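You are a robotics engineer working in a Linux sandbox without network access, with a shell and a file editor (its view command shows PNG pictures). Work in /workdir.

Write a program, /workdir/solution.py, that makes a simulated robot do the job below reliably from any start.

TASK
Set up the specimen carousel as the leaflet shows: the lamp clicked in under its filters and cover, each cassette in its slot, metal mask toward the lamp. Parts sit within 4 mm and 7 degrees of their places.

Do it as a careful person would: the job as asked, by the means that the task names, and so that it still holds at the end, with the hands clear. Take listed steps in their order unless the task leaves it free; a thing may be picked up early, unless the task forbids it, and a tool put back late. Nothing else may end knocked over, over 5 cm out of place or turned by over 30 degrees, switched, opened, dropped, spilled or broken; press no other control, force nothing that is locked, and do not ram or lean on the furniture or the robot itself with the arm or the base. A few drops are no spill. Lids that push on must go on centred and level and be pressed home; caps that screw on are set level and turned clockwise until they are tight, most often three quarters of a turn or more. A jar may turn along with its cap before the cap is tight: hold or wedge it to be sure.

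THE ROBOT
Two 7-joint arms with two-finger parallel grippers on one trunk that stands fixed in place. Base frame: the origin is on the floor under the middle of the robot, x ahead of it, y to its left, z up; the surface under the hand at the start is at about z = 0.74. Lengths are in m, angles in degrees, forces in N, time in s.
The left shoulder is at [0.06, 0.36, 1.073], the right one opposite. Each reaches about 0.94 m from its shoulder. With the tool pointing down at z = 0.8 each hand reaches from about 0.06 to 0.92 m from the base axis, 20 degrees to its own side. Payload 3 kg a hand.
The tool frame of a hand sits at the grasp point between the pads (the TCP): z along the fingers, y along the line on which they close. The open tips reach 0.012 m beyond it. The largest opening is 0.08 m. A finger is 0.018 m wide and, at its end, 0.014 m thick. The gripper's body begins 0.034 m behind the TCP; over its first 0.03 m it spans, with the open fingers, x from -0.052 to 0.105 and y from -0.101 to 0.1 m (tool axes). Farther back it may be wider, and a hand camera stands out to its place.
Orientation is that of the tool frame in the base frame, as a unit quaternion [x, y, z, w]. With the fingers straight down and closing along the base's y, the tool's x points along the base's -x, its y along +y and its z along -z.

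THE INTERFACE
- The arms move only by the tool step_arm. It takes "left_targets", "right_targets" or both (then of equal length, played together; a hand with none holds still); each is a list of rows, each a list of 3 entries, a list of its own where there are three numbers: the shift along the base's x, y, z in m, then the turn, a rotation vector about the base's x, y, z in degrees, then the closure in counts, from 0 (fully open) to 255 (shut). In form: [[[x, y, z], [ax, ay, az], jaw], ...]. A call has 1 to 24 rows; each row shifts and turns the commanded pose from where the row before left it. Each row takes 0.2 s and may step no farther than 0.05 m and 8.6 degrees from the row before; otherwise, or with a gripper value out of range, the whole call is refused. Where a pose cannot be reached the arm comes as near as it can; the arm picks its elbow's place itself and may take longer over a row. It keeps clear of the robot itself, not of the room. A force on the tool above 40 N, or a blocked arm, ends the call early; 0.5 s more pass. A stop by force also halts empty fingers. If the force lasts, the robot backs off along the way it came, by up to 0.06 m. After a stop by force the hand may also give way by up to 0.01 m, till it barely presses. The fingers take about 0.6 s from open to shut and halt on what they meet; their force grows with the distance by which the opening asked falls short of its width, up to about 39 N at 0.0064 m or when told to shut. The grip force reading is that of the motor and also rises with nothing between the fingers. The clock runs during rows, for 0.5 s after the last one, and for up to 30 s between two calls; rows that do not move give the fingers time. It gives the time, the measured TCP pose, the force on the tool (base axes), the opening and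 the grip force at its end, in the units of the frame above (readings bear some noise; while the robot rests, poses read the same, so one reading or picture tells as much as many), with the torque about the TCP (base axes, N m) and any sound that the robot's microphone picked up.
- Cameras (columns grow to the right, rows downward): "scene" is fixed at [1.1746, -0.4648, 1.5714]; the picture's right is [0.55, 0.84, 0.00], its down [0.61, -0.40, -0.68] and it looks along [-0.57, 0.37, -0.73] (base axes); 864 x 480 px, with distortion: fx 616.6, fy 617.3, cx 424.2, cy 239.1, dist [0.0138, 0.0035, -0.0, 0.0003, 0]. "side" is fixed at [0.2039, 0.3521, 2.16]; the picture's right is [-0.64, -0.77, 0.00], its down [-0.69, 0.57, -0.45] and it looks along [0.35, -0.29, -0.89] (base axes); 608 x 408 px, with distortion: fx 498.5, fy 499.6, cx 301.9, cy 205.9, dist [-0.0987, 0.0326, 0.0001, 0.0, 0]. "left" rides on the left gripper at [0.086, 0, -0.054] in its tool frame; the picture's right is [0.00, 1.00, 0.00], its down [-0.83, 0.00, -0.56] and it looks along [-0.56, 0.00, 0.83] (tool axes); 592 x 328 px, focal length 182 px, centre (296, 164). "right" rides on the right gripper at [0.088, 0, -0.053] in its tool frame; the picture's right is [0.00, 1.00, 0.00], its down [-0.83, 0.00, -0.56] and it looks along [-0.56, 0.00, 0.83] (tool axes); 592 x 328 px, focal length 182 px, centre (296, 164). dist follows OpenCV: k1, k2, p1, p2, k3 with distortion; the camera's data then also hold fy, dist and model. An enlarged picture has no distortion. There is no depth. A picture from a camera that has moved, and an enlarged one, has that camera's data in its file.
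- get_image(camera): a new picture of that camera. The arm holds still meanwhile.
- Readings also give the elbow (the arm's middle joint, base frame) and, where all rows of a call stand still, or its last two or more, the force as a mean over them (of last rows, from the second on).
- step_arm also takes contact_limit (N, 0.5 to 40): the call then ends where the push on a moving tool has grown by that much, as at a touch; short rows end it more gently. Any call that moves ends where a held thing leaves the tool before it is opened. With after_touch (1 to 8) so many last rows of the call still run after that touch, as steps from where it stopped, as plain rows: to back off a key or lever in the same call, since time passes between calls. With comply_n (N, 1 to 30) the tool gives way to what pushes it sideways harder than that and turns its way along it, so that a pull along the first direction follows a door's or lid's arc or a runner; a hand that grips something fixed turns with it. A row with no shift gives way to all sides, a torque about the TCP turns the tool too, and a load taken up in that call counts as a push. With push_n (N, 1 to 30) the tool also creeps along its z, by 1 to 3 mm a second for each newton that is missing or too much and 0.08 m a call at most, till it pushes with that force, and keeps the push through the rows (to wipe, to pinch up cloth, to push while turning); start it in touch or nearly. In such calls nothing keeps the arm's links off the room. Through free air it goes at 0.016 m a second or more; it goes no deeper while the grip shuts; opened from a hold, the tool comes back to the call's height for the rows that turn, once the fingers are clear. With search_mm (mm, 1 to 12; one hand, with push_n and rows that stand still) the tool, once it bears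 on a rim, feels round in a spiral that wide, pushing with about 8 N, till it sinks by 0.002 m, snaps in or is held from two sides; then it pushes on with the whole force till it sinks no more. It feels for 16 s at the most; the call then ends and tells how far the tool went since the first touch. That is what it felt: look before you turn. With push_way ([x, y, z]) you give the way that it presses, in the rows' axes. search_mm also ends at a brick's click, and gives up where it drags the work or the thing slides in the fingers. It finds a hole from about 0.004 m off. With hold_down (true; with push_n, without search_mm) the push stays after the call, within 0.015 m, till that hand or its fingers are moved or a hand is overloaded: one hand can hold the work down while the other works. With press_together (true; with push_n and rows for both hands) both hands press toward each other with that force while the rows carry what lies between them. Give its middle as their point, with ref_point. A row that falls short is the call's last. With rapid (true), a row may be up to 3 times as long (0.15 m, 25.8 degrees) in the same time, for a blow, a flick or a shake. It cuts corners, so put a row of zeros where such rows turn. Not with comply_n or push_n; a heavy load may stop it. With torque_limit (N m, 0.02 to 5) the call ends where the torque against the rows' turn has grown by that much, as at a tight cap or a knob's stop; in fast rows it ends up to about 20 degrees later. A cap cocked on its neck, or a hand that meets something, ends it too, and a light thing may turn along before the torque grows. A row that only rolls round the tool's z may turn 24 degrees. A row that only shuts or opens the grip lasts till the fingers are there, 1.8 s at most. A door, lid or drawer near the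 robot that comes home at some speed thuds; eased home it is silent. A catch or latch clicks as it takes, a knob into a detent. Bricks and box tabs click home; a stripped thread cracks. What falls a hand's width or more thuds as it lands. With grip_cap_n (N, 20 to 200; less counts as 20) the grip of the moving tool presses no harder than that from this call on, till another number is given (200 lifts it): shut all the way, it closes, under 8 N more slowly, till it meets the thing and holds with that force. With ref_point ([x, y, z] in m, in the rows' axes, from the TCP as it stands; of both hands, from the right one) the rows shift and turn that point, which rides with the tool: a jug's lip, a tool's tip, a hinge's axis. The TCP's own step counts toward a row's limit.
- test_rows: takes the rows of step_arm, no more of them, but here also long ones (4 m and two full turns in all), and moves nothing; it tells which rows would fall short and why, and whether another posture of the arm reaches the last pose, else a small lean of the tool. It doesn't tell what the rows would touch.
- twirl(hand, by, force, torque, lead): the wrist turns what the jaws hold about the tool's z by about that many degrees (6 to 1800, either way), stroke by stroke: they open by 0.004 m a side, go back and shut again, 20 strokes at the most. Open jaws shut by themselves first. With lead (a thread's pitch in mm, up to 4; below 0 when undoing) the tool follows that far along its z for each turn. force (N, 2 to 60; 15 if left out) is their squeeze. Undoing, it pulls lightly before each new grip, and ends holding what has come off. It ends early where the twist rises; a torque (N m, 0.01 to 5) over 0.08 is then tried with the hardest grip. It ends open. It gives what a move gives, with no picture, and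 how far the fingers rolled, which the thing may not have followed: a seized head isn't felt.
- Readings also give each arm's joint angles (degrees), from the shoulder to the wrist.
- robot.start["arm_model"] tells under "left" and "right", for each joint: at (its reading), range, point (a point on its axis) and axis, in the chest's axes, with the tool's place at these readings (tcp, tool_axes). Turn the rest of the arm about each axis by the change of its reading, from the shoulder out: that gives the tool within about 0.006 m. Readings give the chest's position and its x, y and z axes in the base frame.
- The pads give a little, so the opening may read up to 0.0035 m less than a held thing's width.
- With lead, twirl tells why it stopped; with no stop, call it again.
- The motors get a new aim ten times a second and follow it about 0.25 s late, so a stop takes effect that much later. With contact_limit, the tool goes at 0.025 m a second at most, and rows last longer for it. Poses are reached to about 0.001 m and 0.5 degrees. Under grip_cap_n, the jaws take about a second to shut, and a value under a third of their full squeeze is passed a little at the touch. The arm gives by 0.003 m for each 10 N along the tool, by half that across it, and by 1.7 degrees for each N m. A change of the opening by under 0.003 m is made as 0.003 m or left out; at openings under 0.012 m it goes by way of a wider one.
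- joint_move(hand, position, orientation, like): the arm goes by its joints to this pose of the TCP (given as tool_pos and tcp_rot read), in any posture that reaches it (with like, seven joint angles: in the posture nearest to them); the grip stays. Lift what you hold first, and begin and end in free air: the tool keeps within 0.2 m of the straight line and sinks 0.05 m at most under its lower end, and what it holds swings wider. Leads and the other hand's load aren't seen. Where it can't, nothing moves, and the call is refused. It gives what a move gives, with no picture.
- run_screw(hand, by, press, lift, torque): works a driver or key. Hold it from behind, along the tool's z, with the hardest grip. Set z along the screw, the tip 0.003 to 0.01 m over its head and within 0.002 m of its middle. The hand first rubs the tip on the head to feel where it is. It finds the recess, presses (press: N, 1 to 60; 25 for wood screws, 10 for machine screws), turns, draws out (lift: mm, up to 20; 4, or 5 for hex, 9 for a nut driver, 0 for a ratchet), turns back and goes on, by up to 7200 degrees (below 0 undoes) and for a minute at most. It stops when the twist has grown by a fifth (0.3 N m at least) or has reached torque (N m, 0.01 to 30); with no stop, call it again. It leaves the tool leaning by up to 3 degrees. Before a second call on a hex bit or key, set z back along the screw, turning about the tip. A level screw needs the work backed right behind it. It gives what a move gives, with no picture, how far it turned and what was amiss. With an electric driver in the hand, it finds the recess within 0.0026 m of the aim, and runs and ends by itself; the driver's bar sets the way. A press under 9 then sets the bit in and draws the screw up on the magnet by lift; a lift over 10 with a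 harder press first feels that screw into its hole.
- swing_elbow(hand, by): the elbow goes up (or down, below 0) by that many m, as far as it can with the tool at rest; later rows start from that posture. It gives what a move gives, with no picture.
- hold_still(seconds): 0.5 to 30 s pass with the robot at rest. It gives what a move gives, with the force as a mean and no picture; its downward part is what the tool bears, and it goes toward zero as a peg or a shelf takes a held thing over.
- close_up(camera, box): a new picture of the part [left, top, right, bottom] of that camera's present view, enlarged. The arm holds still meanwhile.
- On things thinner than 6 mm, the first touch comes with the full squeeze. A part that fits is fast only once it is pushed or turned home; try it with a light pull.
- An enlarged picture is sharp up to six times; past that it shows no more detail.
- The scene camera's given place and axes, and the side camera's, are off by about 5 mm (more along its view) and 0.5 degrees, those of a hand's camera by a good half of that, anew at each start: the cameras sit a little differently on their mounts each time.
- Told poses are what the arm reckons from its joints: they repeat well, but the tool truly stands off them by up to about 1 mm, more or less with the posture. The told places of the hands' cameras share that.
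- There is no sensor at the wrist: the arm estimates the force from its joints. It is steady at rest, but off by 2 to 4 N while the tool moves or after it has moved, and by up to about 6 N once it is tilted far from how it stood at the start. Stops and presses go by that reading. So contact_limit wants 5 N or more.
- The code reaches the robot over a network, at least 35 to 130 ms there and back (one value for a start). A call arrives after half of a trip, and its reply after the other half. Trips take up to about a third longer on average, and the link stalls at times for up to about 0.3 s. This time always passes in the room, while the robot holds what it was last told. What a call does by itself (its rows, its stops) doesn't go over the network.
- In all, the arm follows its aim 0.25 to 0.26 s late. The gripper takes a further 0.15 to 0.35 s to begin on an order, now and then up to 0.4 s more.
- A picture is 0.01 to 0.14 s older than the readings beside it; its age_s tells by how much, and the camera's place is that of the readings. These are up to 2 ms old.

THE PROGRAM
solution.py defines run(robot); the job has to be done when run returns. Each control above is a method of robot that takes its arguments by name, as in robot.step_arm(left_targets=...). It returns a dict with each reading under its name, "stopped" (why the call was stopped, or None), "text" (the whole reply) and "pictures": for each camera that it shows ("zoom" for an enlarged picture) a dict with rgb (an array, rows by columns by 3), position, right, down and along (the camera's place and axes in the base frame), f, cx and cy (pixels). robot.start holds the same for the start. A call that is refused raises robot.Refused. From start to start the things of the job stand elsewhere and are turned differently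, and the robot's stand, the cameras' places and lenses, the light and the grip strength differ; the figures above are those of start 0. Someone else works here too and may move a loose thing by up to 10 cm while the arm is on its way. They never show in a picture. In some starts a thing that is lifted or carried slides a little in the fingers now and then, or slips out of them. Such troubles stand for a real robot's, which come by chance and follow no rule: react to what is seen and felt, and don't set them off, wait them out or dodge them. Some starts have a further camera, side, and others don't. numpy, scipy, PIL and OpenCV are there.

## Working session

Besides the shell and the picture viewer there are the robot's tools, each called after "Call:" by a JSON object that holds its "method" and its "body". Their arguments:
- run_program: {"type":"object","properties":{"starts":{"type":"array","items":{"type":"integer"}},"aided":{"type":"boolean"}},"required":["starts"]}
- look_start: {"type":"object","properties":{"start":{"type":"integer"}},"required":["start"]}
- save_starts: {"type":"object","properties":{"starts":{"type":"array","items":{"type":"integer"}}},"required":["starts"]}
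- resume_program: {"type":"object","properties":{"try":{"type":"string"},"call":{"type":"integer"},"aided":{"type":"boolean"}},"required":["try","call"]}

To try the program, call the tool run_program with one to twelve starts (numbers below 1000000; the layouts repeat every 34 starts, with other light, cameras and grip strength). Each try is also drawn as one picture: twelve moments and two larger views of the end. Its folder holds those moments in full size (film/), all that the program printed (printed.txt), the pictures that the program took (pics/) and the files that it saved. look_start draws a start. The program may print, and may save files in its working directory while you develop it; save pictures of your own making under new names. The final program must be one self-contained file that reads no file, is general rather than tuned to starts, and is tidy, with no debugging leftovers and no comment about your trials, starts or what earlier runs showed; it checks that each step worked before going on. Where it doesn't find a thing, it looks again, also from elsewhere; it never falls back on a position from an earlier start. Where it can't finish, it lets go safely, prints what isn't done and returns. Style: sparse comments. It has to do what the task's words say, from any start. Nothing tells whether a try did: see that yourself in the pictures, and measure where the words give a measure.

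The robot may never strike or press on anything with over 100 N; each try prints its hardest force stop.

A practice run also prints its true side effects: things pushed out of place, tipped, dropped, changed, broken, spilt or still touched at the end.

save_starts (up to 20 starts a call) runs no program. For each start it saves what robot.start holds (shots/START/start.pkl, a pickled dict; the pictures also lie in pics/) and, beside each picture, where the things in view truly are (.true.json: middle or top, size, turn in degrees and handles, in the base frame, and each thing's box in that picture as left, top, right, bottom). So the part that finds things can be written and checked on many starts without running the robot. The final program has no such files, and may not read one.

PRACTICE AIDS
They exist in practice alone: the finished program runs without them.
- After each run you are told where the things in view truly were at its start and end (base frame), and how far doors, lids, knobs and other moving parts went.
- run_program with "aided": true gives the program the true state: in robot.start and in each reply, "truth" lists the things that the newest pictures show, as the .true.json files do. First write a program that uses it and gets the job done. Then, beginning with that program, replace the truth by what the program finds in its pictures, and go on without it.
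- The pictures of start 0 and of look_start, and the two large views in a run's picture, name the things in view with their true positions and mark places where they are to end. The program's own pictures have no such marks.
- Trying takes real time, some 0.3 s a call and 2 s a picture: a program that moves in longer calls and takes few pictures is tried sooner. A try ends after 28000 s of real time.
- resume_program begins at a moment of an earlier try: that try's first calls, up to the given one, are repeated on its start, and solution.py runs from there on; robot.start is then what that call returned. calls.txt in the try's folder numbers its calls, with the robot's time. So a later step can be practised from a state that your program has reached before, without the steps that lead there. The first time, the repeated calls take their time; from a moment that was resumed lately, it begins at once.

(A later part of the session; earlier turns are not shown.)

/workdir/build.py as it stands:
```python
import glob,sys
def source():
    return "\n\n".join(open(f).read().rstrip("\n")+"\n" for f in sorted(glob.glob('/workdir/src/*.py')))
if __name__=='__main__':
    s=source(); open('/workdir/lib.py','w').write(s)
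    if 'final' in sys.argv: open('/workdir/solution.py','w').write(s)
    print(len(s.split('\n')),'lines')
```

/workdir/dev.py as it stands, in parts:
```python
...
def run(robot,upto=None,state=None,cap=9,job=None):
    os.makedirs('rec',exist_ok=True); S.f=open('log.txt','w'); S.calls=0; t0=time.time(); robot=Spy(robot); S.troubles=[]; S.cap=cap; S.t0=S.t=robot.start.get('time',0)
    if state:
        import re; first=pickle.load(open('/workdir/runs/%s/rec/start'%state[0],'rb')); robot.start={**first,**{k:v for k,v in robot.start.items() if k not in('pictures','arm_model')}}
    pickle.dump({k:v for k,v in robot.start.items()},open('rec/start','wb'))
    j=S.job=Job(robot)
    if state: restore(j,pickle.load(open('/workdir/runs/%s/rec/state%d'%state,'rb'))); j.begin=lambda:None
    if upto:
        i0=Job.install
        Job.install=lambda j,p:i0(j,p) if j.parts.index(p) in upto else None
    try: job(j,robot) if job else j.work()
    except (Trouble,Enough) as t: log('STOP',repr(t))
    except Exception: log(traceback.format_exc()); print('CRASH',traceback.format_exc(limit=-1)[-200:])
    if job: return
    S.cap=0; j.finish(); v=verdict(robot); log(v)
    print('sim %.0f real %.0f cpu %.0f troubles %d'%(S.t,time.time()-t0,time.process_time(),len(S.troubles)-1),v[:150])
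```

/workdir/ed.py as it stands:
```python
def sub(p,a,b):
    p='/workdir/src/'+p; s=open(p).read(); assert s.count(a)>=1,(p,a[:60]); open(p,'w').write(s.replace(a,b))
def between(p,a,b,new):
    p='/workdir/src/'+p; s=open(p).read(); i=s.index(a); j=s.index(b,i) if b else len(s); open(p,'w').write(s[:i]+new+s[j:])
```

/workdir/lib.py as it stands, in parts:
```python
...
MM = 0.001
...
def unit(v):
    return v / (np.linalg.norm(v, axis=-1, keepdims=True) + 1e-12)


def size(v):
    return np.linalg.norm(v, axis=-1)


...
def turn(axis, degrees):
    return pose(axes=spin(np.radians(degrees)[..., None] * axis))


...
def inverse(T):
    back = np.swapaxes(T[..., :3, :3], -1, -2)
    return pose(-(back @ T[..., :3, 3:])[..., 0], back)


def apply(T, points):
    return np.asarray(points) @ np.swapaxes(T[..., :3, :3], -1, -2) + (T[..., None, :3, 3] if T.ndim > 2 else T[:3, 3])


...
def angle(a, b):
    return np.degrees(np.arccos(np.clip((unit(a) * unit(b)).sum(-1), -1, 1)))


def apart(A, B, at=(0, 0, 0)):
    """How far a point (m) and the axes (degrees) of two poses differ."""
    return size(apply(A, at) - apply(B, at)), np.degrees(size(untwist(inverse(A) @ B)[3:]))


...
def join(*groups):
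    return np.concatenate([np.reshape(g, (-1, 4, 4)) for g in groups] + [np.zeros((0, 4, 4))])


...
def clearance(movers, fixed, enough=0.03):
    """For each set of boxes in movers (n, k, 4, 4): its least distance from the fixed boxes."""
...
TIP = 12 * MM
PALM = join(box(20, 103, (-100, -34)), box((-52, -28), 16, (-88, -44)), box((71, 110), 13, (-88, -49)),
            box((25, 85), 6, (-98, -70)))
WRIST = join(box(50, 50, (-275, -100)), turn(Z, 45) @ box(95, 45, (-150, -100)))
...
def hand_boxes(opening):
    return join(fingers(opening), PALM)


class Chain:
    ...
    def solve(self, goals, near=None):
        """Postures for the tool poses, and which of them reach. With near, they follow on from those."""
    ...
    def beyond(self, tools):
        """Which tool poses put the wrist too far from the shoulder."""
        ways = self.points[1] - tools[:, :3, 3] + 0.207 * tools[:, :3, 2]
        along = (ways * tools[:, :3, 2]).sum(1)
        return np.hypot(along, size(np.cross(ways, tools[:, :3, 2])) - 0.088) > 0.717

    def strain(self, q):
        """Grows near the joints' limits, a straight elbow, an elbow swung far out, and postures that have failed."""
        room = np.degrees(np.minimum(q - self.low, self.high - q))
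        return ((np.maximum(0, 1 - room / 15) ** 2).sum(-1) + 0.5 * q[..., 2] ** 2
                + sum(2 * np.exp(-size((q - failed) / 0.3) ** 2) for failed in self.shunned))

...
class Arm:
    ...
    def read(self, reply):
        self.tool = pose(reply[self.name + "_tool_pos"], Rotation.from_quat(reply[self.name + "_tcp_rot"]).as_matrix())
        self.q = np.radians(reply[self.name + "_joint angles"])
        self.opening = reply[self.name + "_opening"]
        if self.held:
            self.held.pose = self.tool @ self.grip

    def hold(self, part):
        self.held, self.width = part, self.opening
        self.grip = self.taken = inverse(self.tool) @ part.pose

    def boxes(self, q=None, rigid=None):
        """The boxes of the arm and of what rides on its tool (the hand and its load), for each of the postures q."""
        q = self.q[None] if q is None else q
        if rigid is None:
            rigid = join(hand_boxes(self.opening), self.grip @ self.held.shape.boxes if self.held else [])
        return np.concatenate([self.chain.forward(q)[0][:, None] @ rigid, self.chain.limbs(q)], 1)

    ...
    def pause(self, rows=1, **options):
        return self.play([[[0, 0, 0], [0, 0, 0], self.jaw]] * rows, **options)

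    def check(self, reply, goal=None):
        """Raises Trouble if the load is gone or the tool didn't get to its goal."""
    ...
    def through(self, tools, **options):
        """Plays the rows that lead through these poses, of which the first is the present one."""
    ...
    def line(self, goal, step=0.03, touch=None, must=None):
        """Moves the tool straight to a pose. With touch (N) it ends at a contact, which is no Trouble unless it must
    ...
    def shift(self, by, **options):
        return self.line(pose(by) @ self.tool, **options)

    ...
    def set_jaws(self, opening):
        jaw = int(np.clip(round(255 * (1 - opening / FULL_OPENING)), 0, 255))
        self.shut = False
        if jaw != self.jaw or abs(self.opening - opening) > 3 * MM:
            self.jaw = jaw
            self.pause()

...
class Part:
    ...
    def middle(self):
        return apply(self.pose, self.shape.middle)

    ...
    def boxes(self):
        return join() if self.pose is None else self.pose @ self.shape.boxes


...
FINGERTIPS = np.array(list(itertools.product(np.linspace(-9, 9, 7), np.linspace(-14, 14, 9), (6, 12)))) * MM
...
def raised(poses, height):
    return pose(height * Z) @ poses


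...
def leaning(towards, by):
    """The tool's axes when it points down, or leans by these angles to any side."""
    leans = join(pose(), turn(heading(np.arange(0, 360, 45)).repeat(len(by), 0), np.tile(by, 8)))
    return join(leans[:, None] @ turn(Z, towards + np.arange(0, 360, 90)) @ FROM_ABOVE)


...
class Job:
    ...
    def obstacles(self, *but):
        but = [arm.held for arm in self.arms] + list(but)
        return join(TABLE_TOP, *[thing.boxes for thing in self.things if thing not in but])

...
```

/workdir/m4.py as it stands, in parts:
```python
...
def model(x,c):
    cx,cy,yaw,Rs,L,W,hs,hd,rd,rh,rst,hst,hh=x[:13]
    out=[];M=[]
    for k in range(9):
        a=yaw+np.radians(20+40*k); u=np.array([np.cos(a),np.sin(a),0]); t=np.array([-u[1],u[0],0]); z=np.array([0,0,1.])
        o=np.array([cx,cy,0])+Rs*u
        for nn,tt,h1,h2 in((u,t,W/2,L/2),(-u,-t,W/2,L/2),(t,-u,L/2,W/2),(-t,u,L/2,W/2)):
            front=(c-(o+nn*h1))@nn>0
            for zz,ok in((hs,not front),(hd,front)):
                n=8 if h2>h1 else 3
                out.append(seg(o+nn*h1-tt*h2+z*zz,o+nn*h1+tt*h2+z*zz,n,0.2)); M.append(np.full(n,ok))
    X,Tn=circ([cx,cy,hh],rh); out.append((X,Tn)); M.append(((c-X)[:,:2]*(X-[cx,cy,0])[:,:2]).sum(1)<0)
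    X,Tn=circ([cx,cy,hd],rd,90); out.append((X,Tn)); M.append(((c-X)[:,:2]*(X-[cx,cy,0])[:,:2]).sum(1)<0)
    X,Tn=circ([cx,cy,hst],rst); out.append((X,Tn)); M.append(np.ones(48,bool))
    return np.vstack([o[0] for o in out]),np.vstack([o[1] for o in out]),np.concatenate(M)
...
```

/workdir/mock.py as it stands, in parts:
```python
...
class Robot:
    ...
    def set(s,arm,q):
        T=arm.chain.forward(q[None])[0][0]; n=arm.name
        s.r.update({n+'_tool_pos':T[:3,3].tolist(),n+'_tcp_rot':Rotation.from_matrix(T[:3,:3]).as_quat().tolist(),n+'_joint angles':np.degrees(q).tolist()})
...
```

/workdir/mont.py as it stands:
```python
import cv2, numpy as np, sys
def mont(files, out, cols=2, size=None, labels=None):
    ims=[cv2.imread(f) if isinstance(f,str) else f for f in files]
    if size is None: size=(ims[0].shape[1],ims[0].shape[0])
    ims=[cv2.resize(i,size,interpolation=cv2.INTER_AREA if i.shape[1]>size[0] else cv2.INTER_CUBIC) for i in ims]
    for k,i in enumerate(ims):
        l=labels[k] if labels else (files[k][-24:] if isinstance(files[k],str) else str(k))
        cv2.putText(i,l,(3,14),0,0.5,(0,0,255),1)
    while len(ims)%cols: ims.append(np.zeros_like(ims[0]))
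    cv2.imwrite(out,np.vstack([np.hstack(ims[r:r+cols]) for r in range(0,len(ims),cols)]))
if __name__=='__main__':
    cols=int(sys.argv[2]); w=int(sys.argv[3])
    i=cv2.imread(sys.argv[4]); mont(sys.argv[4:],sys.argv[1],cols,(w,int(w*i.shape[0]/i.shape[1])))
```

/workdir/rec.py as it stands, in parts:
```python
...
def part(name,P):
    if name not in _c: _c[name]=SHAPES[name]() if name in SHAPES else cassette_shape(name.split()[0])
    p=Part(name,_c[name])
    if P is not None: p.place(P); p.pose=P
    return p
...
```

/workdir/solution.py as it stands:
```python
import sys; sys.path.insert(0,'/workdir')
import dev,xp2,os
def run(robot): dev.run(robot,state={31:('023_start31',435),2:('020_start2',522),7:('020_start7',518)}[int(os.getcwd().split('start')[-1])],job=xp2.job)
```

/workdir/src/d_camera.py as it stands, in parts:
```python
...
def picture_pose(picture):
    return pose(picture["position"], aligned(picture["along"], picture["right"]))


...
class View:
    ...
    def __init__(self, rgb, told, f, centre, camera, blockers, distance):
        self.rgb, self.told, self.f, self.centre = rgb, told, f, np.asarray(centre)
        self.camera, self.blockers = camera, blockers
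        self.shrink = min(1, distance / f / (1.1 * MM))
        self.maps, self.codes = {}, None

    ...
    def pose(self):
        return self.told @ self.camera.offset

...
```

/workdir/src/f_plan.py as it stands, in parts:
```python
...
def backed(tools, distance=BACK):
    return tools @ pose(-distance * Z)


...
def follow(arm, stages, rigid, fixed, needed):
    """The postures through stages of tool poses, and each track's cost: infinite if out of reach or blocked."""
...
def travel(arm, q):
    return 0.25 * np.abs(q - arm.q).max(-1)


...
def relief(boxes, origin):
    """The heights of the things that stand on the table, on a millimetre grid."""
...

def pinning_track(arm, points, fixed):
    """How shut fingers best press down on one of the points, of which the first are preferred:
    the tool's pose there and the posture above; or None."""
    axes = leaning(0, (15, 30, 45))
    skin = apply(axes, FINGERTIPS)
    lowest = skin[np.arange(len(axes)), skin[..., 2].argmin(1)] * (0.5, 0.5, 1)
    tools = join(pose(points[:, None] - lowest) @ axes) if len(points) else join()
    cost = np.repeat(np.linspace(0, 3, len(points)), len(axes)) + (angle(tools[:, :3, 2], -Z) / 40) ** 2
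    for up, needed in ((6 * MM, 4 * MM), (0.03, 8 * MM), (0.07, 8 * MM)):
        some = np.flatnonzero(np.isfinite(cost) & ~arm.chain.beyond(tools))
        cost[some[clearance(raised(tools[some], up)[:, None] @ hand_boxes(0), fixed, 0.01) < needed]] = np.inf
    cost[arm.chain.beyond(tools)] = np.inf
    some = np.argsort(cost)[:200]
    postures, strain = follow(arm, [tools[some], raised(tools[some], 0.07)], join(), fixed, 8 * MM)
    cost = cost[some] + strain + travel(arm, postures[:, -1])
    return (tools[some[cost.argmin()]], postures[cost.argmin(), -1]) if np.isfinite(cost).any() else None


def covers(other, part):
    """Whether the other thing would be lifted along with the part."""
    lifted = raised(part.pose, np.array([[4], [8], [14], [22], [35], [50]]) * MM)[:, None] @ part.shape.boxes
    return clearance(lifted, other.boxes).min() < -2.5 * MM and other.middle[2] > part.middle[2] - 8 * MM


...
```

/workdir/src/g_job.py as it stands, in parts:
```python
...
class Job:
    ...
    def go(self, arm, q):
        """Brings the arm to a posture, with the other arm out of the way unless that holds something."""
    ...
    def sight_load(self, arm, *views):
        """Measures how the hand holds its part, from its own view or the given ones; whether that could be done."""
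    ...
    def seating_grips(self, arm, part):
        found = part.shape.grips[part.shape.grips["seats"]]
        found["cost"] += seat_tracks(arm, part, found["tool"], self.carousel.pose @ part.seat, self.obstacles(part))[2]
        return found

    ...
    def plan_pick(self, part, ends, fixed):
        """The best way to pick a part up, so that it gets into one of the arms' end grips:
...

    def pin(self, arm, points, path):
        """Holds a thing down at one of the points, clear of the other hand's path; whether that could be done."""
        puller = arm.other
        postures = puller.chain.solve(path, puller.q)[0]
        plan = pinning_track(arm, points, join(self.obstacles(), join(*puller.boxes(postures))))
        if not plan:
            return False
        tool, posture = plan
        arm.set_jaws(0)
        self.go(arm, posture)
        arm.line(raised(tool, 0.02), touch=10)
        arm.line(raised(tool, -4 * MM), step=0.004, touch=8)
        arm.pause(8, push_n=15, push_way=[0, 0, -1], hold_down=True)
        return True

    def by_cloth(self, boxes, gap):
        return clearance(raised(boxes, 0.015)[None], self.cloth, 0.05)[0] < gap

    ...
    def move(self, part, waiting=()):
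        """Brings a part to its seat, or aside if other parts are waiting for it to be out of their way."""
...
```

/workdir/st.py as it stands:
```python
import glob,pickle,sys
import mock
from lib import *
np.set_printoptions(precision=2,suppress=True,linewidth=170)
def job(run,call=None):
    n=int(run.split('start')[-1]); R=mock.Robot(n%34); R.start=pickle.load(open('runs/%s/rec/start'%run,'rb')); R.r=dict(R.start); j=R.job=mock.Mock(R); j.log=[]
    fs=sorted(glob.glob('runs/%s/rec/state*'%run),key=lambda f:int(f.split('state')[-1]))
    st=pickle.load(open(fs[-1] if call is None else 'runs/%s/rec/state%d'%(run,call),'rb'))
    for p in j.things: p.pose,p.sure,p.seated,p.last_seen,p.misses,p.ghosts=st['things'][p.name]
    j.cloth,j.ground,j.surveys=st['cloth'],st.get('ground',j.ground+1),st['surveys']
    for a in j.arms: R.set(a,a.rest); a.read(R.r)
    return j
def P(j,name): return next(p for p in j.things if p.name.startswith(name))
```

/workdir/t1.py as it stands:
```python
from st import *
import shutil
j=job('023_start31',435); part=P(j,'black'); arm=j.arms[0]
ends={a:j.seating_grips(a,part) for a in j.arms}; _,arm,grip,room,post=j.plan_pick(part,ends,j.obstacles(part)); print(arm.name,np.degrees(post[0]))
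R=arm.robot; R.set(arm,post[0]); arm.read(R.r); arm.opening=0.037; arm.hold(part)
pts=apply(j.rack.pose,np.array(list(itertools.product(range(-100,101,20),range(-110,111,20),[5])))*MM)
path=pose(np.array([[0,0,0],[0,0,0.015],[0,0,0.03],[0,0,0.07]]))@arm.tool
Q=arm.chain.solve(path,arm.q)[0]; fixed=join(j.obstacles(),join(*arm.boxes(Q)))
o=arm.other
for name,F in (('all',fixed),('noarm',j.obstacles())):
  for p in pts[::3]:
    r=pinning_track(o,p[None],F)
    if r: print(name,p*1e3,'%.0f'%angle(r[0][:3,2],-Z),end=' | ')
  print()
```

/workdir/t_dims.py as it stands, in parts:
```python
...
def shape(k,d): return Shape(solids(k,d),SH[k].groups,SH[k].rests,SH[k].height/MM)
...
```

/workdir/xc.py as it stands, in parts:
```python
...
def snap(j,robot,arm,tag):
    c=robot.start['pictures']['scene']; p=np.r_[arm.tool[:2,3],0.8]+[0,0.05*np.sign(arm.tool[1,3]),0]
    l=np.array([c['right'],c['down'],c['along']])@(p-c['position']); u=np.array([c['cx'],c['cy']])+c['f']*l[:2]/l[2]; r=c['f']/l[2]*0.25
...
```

View /workdir/v/a.png

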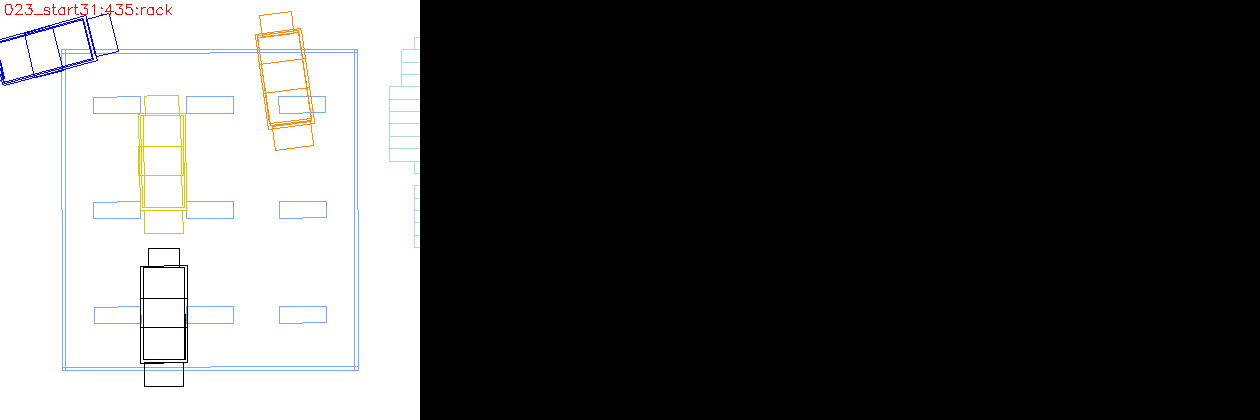

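```bash
cd /workdir && cat > e1.py <<'E'
from ed import *
sub('../dev.py',"j.begin=lambda:None\n","j.begin=lambda:None\n    if state:\n        for a in j.arms: a.camera.mount=inverse(pose(first[a.name+'_tool_pos'],Rotation.from_quat(first[a.name+'_tcp_rot']).as_matrix()))@picture_pose(first['pictures'][a.name])\n")
sub('d_camera.py',"self.shrink = min(1, distance / f / (1.1 * MM))","self.shrink = min(1, max(distance, 0.03) / f / (1.1 * MM))")
E
python3 e1.py; python3 build.py; cat >> t1.py <<'E'
print()
axes=leaning(0,(15,30,45))
for p in ([0.575,-0.26,0.745],[0.635,-0.26,0.745],[0.70,-0.26,0.745],[0.72,-0.17,0.745],[0.76,-0.2,0.745]):
    skin = apply(axes, FINGERTIPS); lowest = skin[np.arange(len(axes)), skin[..., 2].argmin(1)] * (0.5, 0.5, 1)
    T=pose(p-lowest)@axes; H=hand_boxes(0); B=join(*arm.boxes(Q))
    c=[clearance(raised(T,u)[:,None]@H,F,0.01)>n for F in (j.obstacles(),B) for u,n in ((.006,.004),(.03,.008),(.07,.008))]
    ok=np.all(c,0); q,r=o.chain.solve(T); cl=clearance(o.boxes(q,join()),B); cl2=clearance(o.boxes(q,join()),j.obstacles())
    print(p,[x.sum() for x in c],ok.sum(),(ok&r).sum(),np.sort(cl[ok&r])[-4:]*1e3,(ok&r&(cl2>0.008)).sum())
E
sed -i 's/^for name,F in .*/for name,F in ():/' t1.py; python3 t1.py
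```

```text
2205 lines
left [42.8  52.4   0.24 86.56  1.44 40.46 41.91]

[0.575, -0.26, 0.745] [np.int64(27), np.int64(84), np.int64(100), np.int64(6), np.int64(4), np.int64(4)] 0 0 [] 0
[0.635, -0.26, 0.745] [np.int64(47), np.int64(77), np.int64(100), np.int64(20), np.int64(10), np.int64(8)] 1 1 [-10.07] 1
[0.7, -0.26, 0.745] [np.int64(0), np.int64(81), np.int64(100), np.int64(68), np.int64(52), np.int64(49)] 0 0 [] 0
[0.72, -0.17, 0.745] [np.int64(54), np.int64(82), np.int64(100), np.int64(26), np.int64(11), np.int64(9)] 2 2 [-118.63  -60.16] 2
[0.76, -0.2, 0.745] [np.int64(0), np.int64(0), np.int64(100), np.int64(88), np.int64(67), np.int64(48)] 0 0 [] 0
```

```bash
cd /workdir && cat > e1.py <<'E'
from ed import *
sub('g_job.py','''    def pin(self, arm, points, path):''','''    def wedged(self, part):
        """Whether a cassette lies flat between two of the rack's holders, whose gap is a little less than its width."""
        if part not in self.cassettes or self.rack.pose is None:
            return False
        local = inverse(self.rack.pose) @ part.pose
        x, _, z = apply(local, np.outer([0.02, 0.098], Z)).T
        return (np.abs(np.abs(x) - 37.5 * MM).max() < 4 * MM and z.min() < 0.021 and abs(local[2, 1]) < 0.35
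                and abs(apply(local, part.shape.middle)[1]) < 0.135)

    def pry(self, arm):
        """Rolls the held cassette about one fingertip, which meanwhile presses the rack down."""
        rolls = []
        for side in (-1, 1):
            corner = apply(arm.tool, np.array([0, side * (arm.width / 2 + 14 * MM), TIP]))
            axis = unit(np.cross(Z, side * arm.tool[:3, 1]))
            tools = pose(corner) @ turn(axis, np.linspace(0, 30, 16)) @ pose(-corner) @ arm.tool
            q, reached = arm.chain.solve(tools[-1:], arm.q)
            room = clearance(arm.boxes(q, PALM), self.obstacles(), 0.01)
            rolls.append((reached[0] + 20 * room[0] - 0.1 * arm.chain.strain(q[0]), tools))
        arm.pause(5, push_n=10, push_way=[0, 0, -1])
        arm.check(arm.through(max(rolls, key=lambda roll: roll[0])[1], push_n=10, push_way=[0, 0, -1]))

    def pin(self, arm, points, path):''')
E
python3 e1.py; python3 build.py; cat > xp3.py <<'E'
import dev
from dev import *
from xc import snap
def job(j,robot):
    y=next(p for p in j.cassettes if p.name.startswith('black'))
    def lift(j,arm):
        print('wedged',[p.name for p in j.cassettes if j.wedged(p) ])
        snap(j,robot,arm,'start'); t=arm.tool; j.pry(arm); print((arm.tool-t)[:3,3]*1e3,apart(arm.tool,t),arm.opening); snap(j,robot,arm,'pried')
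        r=arm.shift(0.025*Z,step=0.006); snap(j,robot,arm,'up'); r=arm.shift(0.045*Z); snap(j,robot,arm,'up'); j.sight_load(arm); raise Enough
    Job.lift_out=lift
    j.move(y)
E
sed -i 's/xp2/xp3/g' solution.py
```

```text
2227 lines
```

Call:
{"method": "resume_program", "body": {"try": "023_start31", "call": 435, "aided": true}}

```text
start 31: the program ran to its end; ended at 595 s after 13 calls; force stops 0; side effects: lc black is still touched; picture: runs/026_start31/film.png
truly, at the start (base frame, m): specimen carousel middle [0.634, 0.087, 0.769], turned -5.0 degrees; panel cassette middle [0.598, -0.123, 0.754], turned 90.0 degrees; swatch cassette middle [0.641, -0.256, 0.753], turned -9.0 degrees; swatch cassette middle [0.604, -0.183, 0.766], turned -77.0 degrees; swatch cassette middle [0.72, -0.121, 0.757], turned 90.0 degrees; swatch cassette middle [0.742, -0.045, 0.756], turned 143.0 degrees; swatch cassette middle [0.788, -0.22, 0.761], turned -82.0 degrees; swatch cassette middle [0.812, -0.03, 0.754], turned -165.0 degrees; swatch cassette middle [0.625, -0.247, 0.764], turned 0.0 degrees; swatch cassette middle [0.475, -0.208, 0.746], turned 153.0 degrees; narrow filter middle [0.651, 0.305, 0.792], turned 45.0 degrees; wide filter middle [0.477, 0.329, 0.796], turned -120.0 degrees; lamp cover middle [0.744, 0.28, 0.759], turned 44.0 degrees; xenon lamp middle [0.715, 0.405, 0.791], turned -90.0 degrees; parts tray middle [0.685, -0.16, 0.75], turned -90.0 degrees; teal t-shirt middle [0.729, -0.396, 0.77], its own corners (two of the hem, then the upper outer ends) [[0.74, -0.428, 0.749], [0.747, -0.402, 0.741], [0.815, -0.338, 0.741], [0.629, -0.423, 0.742]], the middle of its top edge [0.712, -0.352, 0.742], 22% lying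 open
truly, at the end (base frame, m): specimen carousel middle [0.712, 0.118, 0.769], turned -5.0 degrees; panel cassette middle [0.599, -0.128, 0.754], turned 90.0 degrees; swatch cassette middle [0.775, 0.076, 0.83], turned -125.0 degrees; swatch cassette middle [0.788, 0.127, 0.83], turned -85.0 degrees; swatch cassette middle [0.722, -0.126, 0.757], turned 90.0 degrees; swatch cassette middle [0.421, 0.03, 0.746], turned 150.0 degrees; swatch cassette middle [0.796, -0.226, 0.76], turned -82.0 degrees; swatch cassette middle [0.815, -0.028, 0.753], turned -163.0 degrees; swatch cassette middle [0.393, -0.119, 0.746], turned 34.0 degrees; swatch cassette middle [0.475, -0.208, 0.746], turned 153.0 degrees; narrow filter middle [0.713, 0.119, 0.829], turned 38.0 degrees; wide filter middle [0.713, 0.12, 0.831], turned 176.0 degrees; lamp cover middle [0.712, 0.12, 0.893], turned 31.0 degrees; parts tray middle [0.686, -0.165, 0.75], turned -90.0 degrees; teal t-shirt middle [0.729, -0.396, 0.77], its own corners (two of the hem, then the upper outer ends) [[0.74, -0.428, 0.749], [0.747, -0.402, 0.741], [0.815, -0.338, 0.741], [0.629, -0.423, 0.742]], the middle of its top edge [0.712, -0.352, 0.742], 22% lying open
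wedged ['black cassette', 'yellow cassette']
```

View /workdir/v/x31.png

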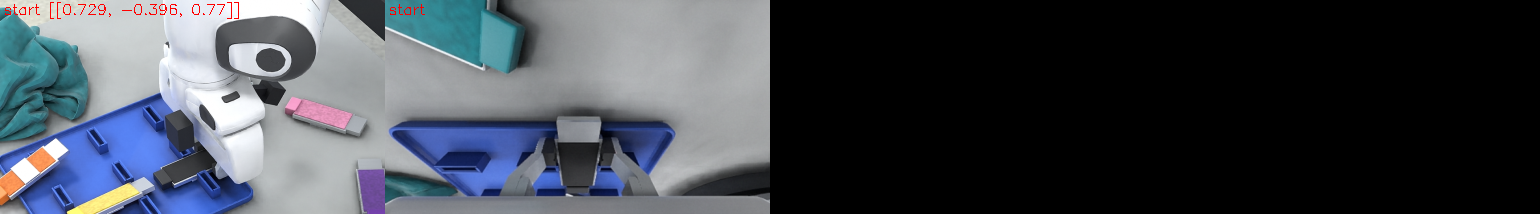

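```bash
cd /workdir && tail -5 runs/026_start31/log.txt | cut -c1-300; tail -4 runs/026_start31/calls.txt
```

```text
 582.6   close_on #4 left black cassette cost 0.3 w 38 open 49 tip [ 7.  0. 32.] z [10.  0. -0.]
 586.4   2 sight black s0.86 q0.73/0.70 n364 moved 0.2 0.2 err [0.4 0.4 1.4] tilt 90.1/90 yaw 0.1 
 590.8     grasp left 37.2/37.5 True
 595.2    #13 step_arm stopped in row 10 (left hand): the held thing left the tool; the commanded pose is now the [] [array([ 1.5, -0.6, -0.4])]
 595.2 STOP Trouble('the black cassette slipped out of the left hand')
445 590.9 s close_up
446 591.0 s close_up
447 592.7 s step_arm
448 595.2 s step_arm
```

```bash
cd /workdir && cat > e1.py <<'E'
from ed import *
between('g_job.py','    def pry(self, arm):','    def by_cloth(self, boxes, gap):','''    def pin(self, arm, points, path):
        """Holds a thing down at one of the points, clear of the other hand's path; whether that could be done."""
        puller = arm.other
        postures = puller.chain.solve(path, puller.q)[0]
        plan = pinning_track(arm, points, self.obstacles(), join(*puller.boxes(postures)))
        if not plan:
            return False
        tool, posture = plan
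        arm.set_jaws(0)
        self.go(arm, posture)
        arm.line(raised(tool, 8 * MM), step=0.005, touch=10)
        arm.line(raised(tool, -4 * MM), step=0.004, touch=8)
        arm.pause(8, push_n=15, push_way=[0, 0, -1], hold_down=True)
        return True

''')
between('f_plan.py','def pinning_track(','def covers(','''def pinning_track(arm, points, fixed, other):
    """How shut fingers best press down on one of the points (the first are preferred) beside the other arm's boxes:
    the tool's pose there and the posture before it; or None."""
    axes = leaning(0, (15, 30, 45))
    skin = apply(axes, FINGERTIPS)
    lowest = skin[np.arange(len(axes)), skin[..., 2].argmin(1)] * (0.5, 0.5, 1)
    tools = join(pose(points[:, None] - lowest) @ axes)
    cost = np.repeat(np.linspace(0, 4, len(points)), len(axes)) + (angle(tools[:, :3, 2], -Z) / 40) ** 2
    some = np.flatnonzero(~arm.chain.beyond(tools))
    for boxes, rigid, back in ((other, join(PALM, WRIST), 0), (fixed, hand_boxes(0), 0), (fixed, hand_boxes(0), 0.03)):
        some = some[clearance(backed(raised(tools[some], 8 * MM), back)[:, None] @ rigid, boxes, 6 * MM) > 5 * MM]
    some = some[np.argsort(cost[some])][::len(some) // 400 + 1]
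    if not len(some):
        return None
    above = raised(tools[some], 8 * MM)
    postures, strain = follow(arm, [above, raised(backed(above, 0.05), 0.015)], hand_boxes(0), join(fixed, other), 4 * MM)
    cost = cost[some] + strain + travel(arm, postures[:, -1])
    return (tools[some[cost.argmin()]], postures[cost.argmin(), -1]) if np.isfinite(cost).any() else None


''')
sub('g_job.py','z.min() < 0.021 and abs(local[2, 1]) < 0.35','z.min() < 0.019 and abs(local[2, 1]) < 0.15')
E
python3 e1.py; python3 build.py; cat > t1.py <<'E'
from st import *
import time
j=job('023_start31',435); part=P(j,'black')
ends={a:j.seating_grips(a,part) for a in j.arms}; _,arm,grip,room,post=j.plan_pick(part,ends,j.obstacles(part)); print(arm.name,np.degrees(post[0]))
R=arm.robot; R.set(arm,post[0]); arm.read(R.r); arm.opening=0.037; arm.hold(part)
pts=apply(j.rack.pose,np.array(list(itertools.product(np.arange(-105,106,15),np.arange(-112,113,16),[5])))*MM)
H=relief(j.rack.boxes,j.rack.middle[:2]-0.2); u,v=np.int32((pts[:,:2]-j.rack.middle[:2]+0.2)/MM).T; pts[:,2]=H[u,v]
pts=pts[np.argsort(size(pts-(part.middle+j.rack.middle)/2))]
for path in ([[0,0,0],[0,0,0.025]],[[0,0,0],[-0.02,0,0.02]]):
    t=time.time(); Q=arm.chain.solve(pose(np.array(path))@arm.tool,arm.q)[0]
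    r=pinning_track(arm.other,pts,j.obstacles(),join(*arm.boxes(Q))); print(r and (r[0][:3,3]*1e3,r[0][:3,2],r[0][:3,0],np.degrees(r[1])),time.time()-t)
E
python3 t1.py
```

```text
2216 lines
left [42.8  52.4   0.24 86.56  1.44 40.46 41.91]
(array([ 683.85, -230.63,  778.63]), array([-0.35,  0.35, -0.87]), array([-0.93, -0.07,  0.35]), array([ 2.58, 45.77,  1.68, 82.95, 21.94, 73.2 , -6.53])) 2.295569658279419
(array([ 683.85, -230.63,  778.63]), array([-0.35,  0.35, -0.87]), array([-0.93, -0.07,  0.35]), array([ 2.58, 45.77,  1.68, 82.95, 21.94, 73.2 , -6.53])) 2.173015594482422
```

```bash
cd /workdir && cat > xp3.py <<'E'
import dev
from dev import *
from xc import snap
def job(j,robot):
    y=next(p for p in j.cassettes if p.name.startswith('black'))
    def lift(j,arm):
        part=y
        pts=apply(j.rack.pose,np.array(list(itertools.product(np.arange(-105,106,15),np.arange(-112,113,16),[5])))*MM)
        H=relief(j.rack.boxes,j.rack.middle[:2]-0.2); u,v=np.int32((pts[:,:2]-j.rack.middle[:2]+0.2)/MM).T; pts[:,2]=H[u,v]
        pts=pts[np.argsort(size(pts-(part.middle+j.rack.middle)/2))]
        path=pose(np.array([[0,0,0],[0,0,0.025]]))@arm.tool
        print('pin',j.pin(arm.other,pts,path),arm.other.tool[:3,3]*1e3); snap(j,robot,arm,'pinned')
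        for k in range(5):
            r=arm.shift(0.005*Z,step=0.002); print(k,r['stopped'],np.array(r['left_ft_force']),np.array(r['right_ft_force']),arm.other.tool[2,3]*1e3)
            if k in(2,4): snap(j,robot,arm,'up')
        arm.other.line(raised(backed(arm.other.tool,0.05),0.02)); r=arm.shift(0.03*Z); snap(j,robot,arm,'up'); j.sight_load(arm); raise Enough
    Job.lift_out=lift
    j.move(y)
E
```

```text
(no output)
```

Call:
{"method": "resume_program", "body": {"try": "023_start31", "call": 435}}

```text
start 31: the program ran to its end; ended at 618 s after 32 calls; force stops 0; side effects: lc black is still touched; picture: runs/027_start31/film.png
truly, at the start (base frame, m): specimen carousel middle [0.634, 0.087, 0.769], turned -5.0 degrees; panel cassette middle [0.598, -0.123, 0.754], turned 90.0 degrees; swatch cassette middle [0.641, -0.256, 0.753], turned -9.0 degrees; swatch cassette middle [0.604, -0.183, 0.766], turned -77.0 degrees; swatch cassette middle [0.72, -0.121, 0.757], turned 90.0 degrees; swatch cassette middle [0.742, -0.045, 0.756], turned 143.0 degrees; swatch cassette middle [0.788, -0.22, 0.761], turned -82.0 degrees; swatch cassette middle [0.812, -0.03, 0.754], turned -165.0 degrees; swatch cassette middle [0.625, -0.247, 0.764], turned 0.0 degrees; swatch cassette middle [0.475, -0.208, 0.746], turned 153.0 degrees; narrow filter middle [0.651, 0.305, 0.792], turned 45.0 degrees; wide filter middle [0.477, 0.329, 0.796], turned -120.0 degrees; lamp cover middle [0.744, 0.28, 0.759], turned 44.0 degrees; xenon lamp middle [0.715, 0.405, 0.791], turned -90.0 degrees; parts tray middle [0.685, -0.16, 0.75], turned -90.0 degrees; teal t-shirt middle [0.729, -0.396, 0.77], its own corners (two of the hem, then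 the upper outer ends) [[0.74, -0.428, 0.749], [0.747, -0.402, 0.741], [0.815, -0.338, 0.741], [0.629, -0.423, 0.742]], the middle of its top edge [0.712, -0.352, 0.742], 22% lying open
truly, at the end (base frame, m): specimen carousel middle [0.712, 0.118, 0.769], turned -5.0 degrees; panel cassette middle [0.597, -0.122, 0.807], turned 90.0 degrees; swatch cassette middle [0.775, 0.076, 0.83], turned -125.0 degrees; swatch cassette middle [0.788, 0.127, 0.83], turned -85.0 degrees; swatch cassette middle [0.717, -0.121, 0.78], turned 85.0 degrees; swatch cassette middle [0.421, 0.03, 0.746], turned 150.0 degrees; swatch cassette middle [0.792, -0.22, 0.766], turned -82.0 degrees; swatch cassette middle [0.82, -0.024, 0.751], turned -158.0 degrees; swatch cassette middle [0.393, -0.119, 0.746], turned 34.0 degrees; swatch cassette middle [0.475, -0.208, 0.746], turned 153.0 degrees; narrow filter middle [0.713, 0.119, 0.829], turned 38.0 degrees; wide filter middle [0.713, 0.12, 0.831], turned 176.0 degrees; lamp cover middle [0.712, 0.12, 0.893], turned 31.0 degrees; parts tray middle [0.681, -0.159, 0.782], turned -90.0 degrees; teal t-shirt middle [0.729, -0.396, 0.77], its own corners (two of the hem, then the upper outer ends) [[0.74, -0.428, 0.749], [0.747, -0.402, 0.741], [0.815, -0.338, 0.741], [0.629, -0.423, 0.742]], the middle of its top edge [0.712, -0.352, 0.742], 22% lying open
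pin True [ 686.6 -216.   776.2]
0 None [  8.2  -2.2 -13.2] [-8.8 -2.7 16.3] 777.8000000000001
1 None [  6.   -3.  -14.3] [-5.7 -0.5 14.8] 779.5999999999999
2 None [  7.5  -3.  -14.7] [-6.3 -1.5 17. ] 781.5999999999999
3 None [  6.6  -4.  -14.2] [-4.5 -1.9 15. ] 784.1
4 None [  7.4  -3.4 -14. ] [-4.3 -1.4 16.2] 786.8000000000001
```

View /workdir/v/x31.png

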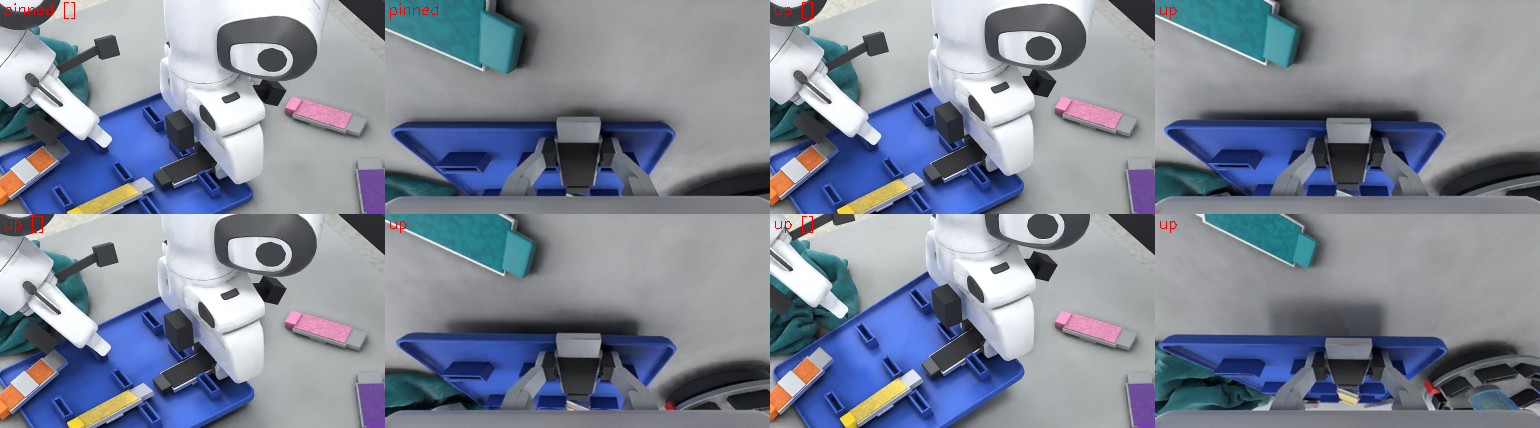

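```bash
cd /workdir
cat > e1.py <<'E'
from ed import *
sub('g_job.py','''        arm.pause(8, push_n=15, push_way=[0, 0, -1], hold_down=True)
''','''        arm.shift(-3 * MM * Z, step=MM)
''')
sub('../xp3.py','''for k in range(5):
            r=arm.shift(0.005*Z,step=0.002);''','''for k in range(9):
            r=arm.through(pose(np.linspace(0,0.004,3)[:,None]*Z)@arm.tool); print(arm.tool[2,3].round(4),arm.opening,end=' ');''')
sub('../xp3.py','if k in(2,4)','if k in(4,8)')
E
python3 e1.py; python3 build.py; cat solution.py
```

```text
2216 lines
import sys; sys.path.insert(0,'/workdir')
import dev,xp3,os
def run(robot): dev.run(robot,state={31:('023_start31',435),2:('020_start2',522),7:('020_start7',518)}[int(os.getcwd().split('start')[-1])],job=xp3.job)
```

Call:
{"method": "resume_program", "body": {"try": "023_start31", "call": 435}}

```text
start 31: the program ran to its end; ended at 618 s after 35 calls; force stops 0; side effects: lc black is still touched; picture: runs/028_start31/film.png
truly, at the start (base frame, m): specimen carousel middle [0.634, 0.087, 0.769], turned -5.0 degrees; panel cassette middle [0.598, -0.123, 0.754], turned 90.0 degrees; swatch cassette middle [0.641, -0.256, 0.753], turned -9.0 degrees; swatch cassette middle [0.604, -0.183, 0.766], turned -77.0 degrees; swatch cassette middle [0.72, -0.121, 0.757], turned 90.0 degrees; swatch cassette middle [0.742, -0.045, 0.756], turned 143.0 degrees; swatch cassette middle [0.788, -0.22, 0.761], turned -82.0 degrees; swatch cassette middle [0.812, -0.03, 0.754], turned -165.0 degrees; swatch cassette middle [0.625, -0.247, 0.764], turned 0.0 degrees; swatch cassette middle [0.475, -0.208, 0.746], turned 153.0 degrees; narrow filter middle [0.651, 0.305, 0.792], turned 45.0 degrees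; wide filter middle [0.477, 0.329, 0.796], turned -120.0 degrees; lamp cover middle [0.744, 0.28, 0.759], turned 44.0 degrees; xenon lamp middle [0.715, 0.405, 0.791], turned -90.0 degrees; parts tray middle [0.685, -0.16, 0.75], turned -90.0 degrees; teal t-shirt middle [0.729, -0.396, 0.77], its own corners (two of the hem, then the upper outer ends) [[0.74, -0.428, 0.749], [0.747, -0.402, 0.741], [0.815, -0.338, 0.741], [0.629, -0.423, 0.742]], the middle of its top edge [0.712, -0.352, 0.742], 22% lying open
truly, at the end (base frame, m): specimen carousel middle [0.712, 0.118, 0.769], turned -5.0 degrees; panel cassette middle [0.597, -0.121, 0.811], turned 89.0 degrees; swatch cassette middle [0.775, 0.076, 0.83], turned -125.0 degrees; swatch cassette middle [0.788, 0.127, 0.83], turned -85.0 degrees; swatch cassette middle [0.718, -0.12, 0.796], turned 86.0 degrees; swatch cassette middle [0.421, 0.03, 0.746], turned 150.0 degrees; swatch cassette middle [0.833, -0.245, 0.755], turned -69.0 degrees; swatch cassette middle [0.815, -0.027, 0.746], turned -151.0 degrees; swatch cassette middle [0.393, -0.119, 0.746], turned 34.0 degrees; swatch cassette middle [0.475, -0.208, 0.746], turned 153.0 degrees; narrow filter middle [0.713, 0.119, 0.829], turned 38.0 degrees; wide filter middle [0.713, 0.12, 0.831], turned 176.0 degrees; lamp cover middle [0.712, 0.12, 0.893], turned 31.0 degrees; parts tray middle [0.681, -0.157, 0.788], turned -91.0 degrees; teal t-shirt middle [0.728, -0.396, 0.769], its own corners (two of the hem, then the upper outer ends) [[0.74, -0.428, 0.748], [0.747, -0.402, 0.741], [0.815, -0.338, 0.741], [0.629, -0.423, 0.742]], the middle of its top edge [0.713, -0.352, 0.742], 22% lying open
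pin True [ 680.3 -247.9  775.5]
0.7607 0.0372 0 None [ 4.1 -2.8 -7.6] [-3.4 -0.1  8.5] 775.5999999999999
0.7633 0.0372 1 None [  4.8  -2.6 -11.1] [-5.3  0.   8.6] 776.4
0.7667 0.0372 2 None [  6.2  -2.9 -12.5] [-5.6 -1.  12.2] 777.4
0.7703 0.0372 3 None [  6.9  -2.3 -12.9] [-6.3 -1.4 13.4] 778.1
0.774 0.0372 4 None [  7.7  -4.7 -13.4] [-7.3  0.4 13.7] 778.3
0.7777 0.0372 5 None [  8.4  -4.5 -14.3] [-7.3 -0.2 13.6] 778.6999999999999
0.7816 0.0372 6 None [  7.5  -4.9 -14.9] [-7.2  0.3 14. ] 779.1
0.7865 0.0372 7 None [  7.3  -5.1 -13. ] [-7.1  1.3 16.3] 779.5
0.791 0.0372 8 None [  7.5  -4.8 -11.7] [-7.4  1.3 17.5] 780.1
```

View /workdir/v/x31.png

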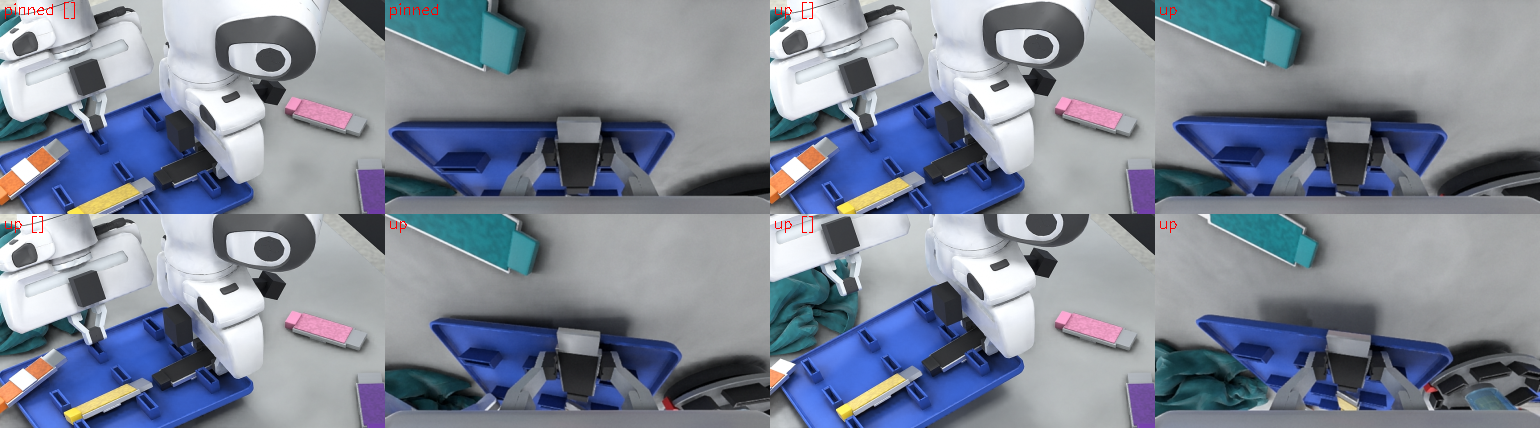

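```bash
cd /workdir && cat > e1.py <<'E'
from ed import *
sub('g_job.py','''        arm.shift(-3 * MM * Z, step=MM)
''','''        arm.pause(10, push_n=25, push_way=[0, 0, -1], hold_down=True)
''')
sub('../xp3.py','''for k in range(9):
            r=arm.through(pose(np.linspace(0,0.004,3)[:,None]*Z)@arm.tool); print(arm.tool[2,3].round(4),arm.opening,end=' ');''','''for k in range(9):
            r=arm.through(pose(np.linspace(0,0.006,4)[:,None]*(0.2*Z-part.pose[:3,2]))@arm.tool); print(arm.tool[:3,3]*1e3,arm.opening,end=' ');''')
sub('../xp3.py','[[0,0,0],[0,0,0.025]]','[[0,0,0],[-0.05,0,0.01]]')
E
python3 e1.py; python3 build.py
```

```text
2216 lines
```

Call:
{"method": "resume_program", "body": {"try": "023_start31", "call": 435}}

```text
start 31: the program ran to its end; ended at 622 s after 32 calls; force stops 0; side effects: none; picture: runs/029_start31/film.png
truly, at the start (base frame, m): specimen carousel middle [0.634, 0.087, 0.769], turned -5.0 degrees; panel cassette middle [0.598, -0.123, 0.754], turned 90.0 degrees; swatch cassette middle [0.641, -0.256, 0.753], turned -9.0 degrees; swatch cassette middle [0.604, -0.183, 0.766], turned -77.0 degrees; swatch cassette middle [0.72, -0.121, 0.757], turned 90.0 degrees; swatch cassette middle [0.742, -0.045, 0.756], turned 143.0 degrees; swatch cassette middle [0.788, -0.22, 0.761], turned -82.0 degrees; swatch cassette middle [0.812, -0.03, 0.754], turned -165.0 degrees; swatch cassette middle [0.625, -0.247, 0.764], turned 0.0 degrees; swatch cassette middle [0.475, -0.208, 0.746], turned 153.0 degrees; narrow filter middle [0.651, 0.305, 0.792], turned 45.0 degrees; wide filter middle [0.477, 0.329, 0.796], turned -120.0 degrees; lamp cover middle [0.744, 0.28, 0.759], turned 44.0 degrees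; xenon lamp middle [0.715, 0.405, 0.791], turned -90.0 degrees; parts tray middle [0.685, -0.16, 0.75], turned -90.0 degrees; teal t-shirt middle [0.729, -0.396, 0.77], its own corners (two of the hem, then the upper outer ends) [[0.74, -0.428, 0.749], [0.747, -0.402, 0.741], [0.815, -0.338, 0.741], [0.629, -0.423, 0.742]], the middle of its top edge [0.712, -0.352, 0.742], 22% lying open
truly, at the end (base frame, m): specimen carousel middle [0.712, 0.118, 0.769], turned -5.0 degrees; panel cassette middle [0.593, -0.16, 0.78], turned 99.0 degrees; swatch cassette middle [0.775, 0.076, 0.83], turned -125.0 degrees; swatch cassette middle [0.788, 0.127, 0.83], turned -85.0 degrees; swatch cassette middle [0.715, -0.138, 0.782], turned 99.0 degrees; swatch cassette middle [0.421, 0.03, 0.746], turned 150.0 degrees; swatch cassette middle [0.86, -0.159, 0.773], turned -73.0 degrees; swatch cassette middle [0.795, -0.017, 0.754], turned -180.0 degrees; swatch cassette middle [0.393, -0.119, 0.746], turned 34.0 degrees; swatch cassette middle [0.475, -0.208, 0.746], turned 153.0 degrees; narrow filter middle [0.713, 0.119, 0.829], turned 38.0 degrees; wide filter middle [0.713, 0.12, 0.831], turned 176.0 degrees; lamp cover middle [0.712, 0.12, 0.893], turned 31.0 degrees; parts tray middle [0.686, -0.182, 0.788], turned -81.0 degrees; teal t-shirt middle [0.729, -0.397, 0.77], its own corners (two of the hem, then the upper outer ends) [[0.74, -0.428, 0.748], [0.747, -0.402, 0.741], [0.815, -0.338, 0.741], [0.629, -0.423, 0.742]], the middle of its top edge [0.712, -0.352, 0.742], 22% lying open
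pin True [ 685.3 -231.9  774.1]
[ 572.3 -122.3  760.2] 0.0372 0 None [14.2 -5.  -1.1] [-9.9 -0.2 25.9] 774.1
[ 566.6 -122.   760.3] 0.0372 1 None [14.6 -5.8 -3.5] [-7.1  1.6 21.8] 772.7
[ 562.5 -121.7  760.5] 0.0372 2 None [19.9 -7.  -7.6] [-13.6   2.5  26.1] 772.3
[ 558.3 -122.2  762. ] 0.0372 3 None [23.  -9.3 -8.2] [-17.8   5.2  25.3] 772.5999999999999
[ 553.3 -123.3  764.3] 0.0376 4 None [ 26.9 -10.5 -13.4] [-22.7   6.   25.7] 773.0
[ 549.  -123.8  766.3] 0.038 5 None [ 30.5 -12.4 -12.8] [-26.1   7.7  26. ] 773.4
[ 540.7 -124.5  767.6] 0.0376 6 None [ 25.  -10.8 -12.6] [-26.7   9.2  25.2] 772.5999999999999
[ 534.  -124.8  769.2] 0.0372 7 None [ 22.8 -11.8  -8.7] [-28.    9.   25.2] 772.1
[ 519.9 -123.4  771.6] 0.0228 8 stopped in row 3 (left hand): the held thing left the tool; the commanded pose is now the measured one [-0.3  1.9 -0.4] [-8.3  0.2 26. ] 771.9
```

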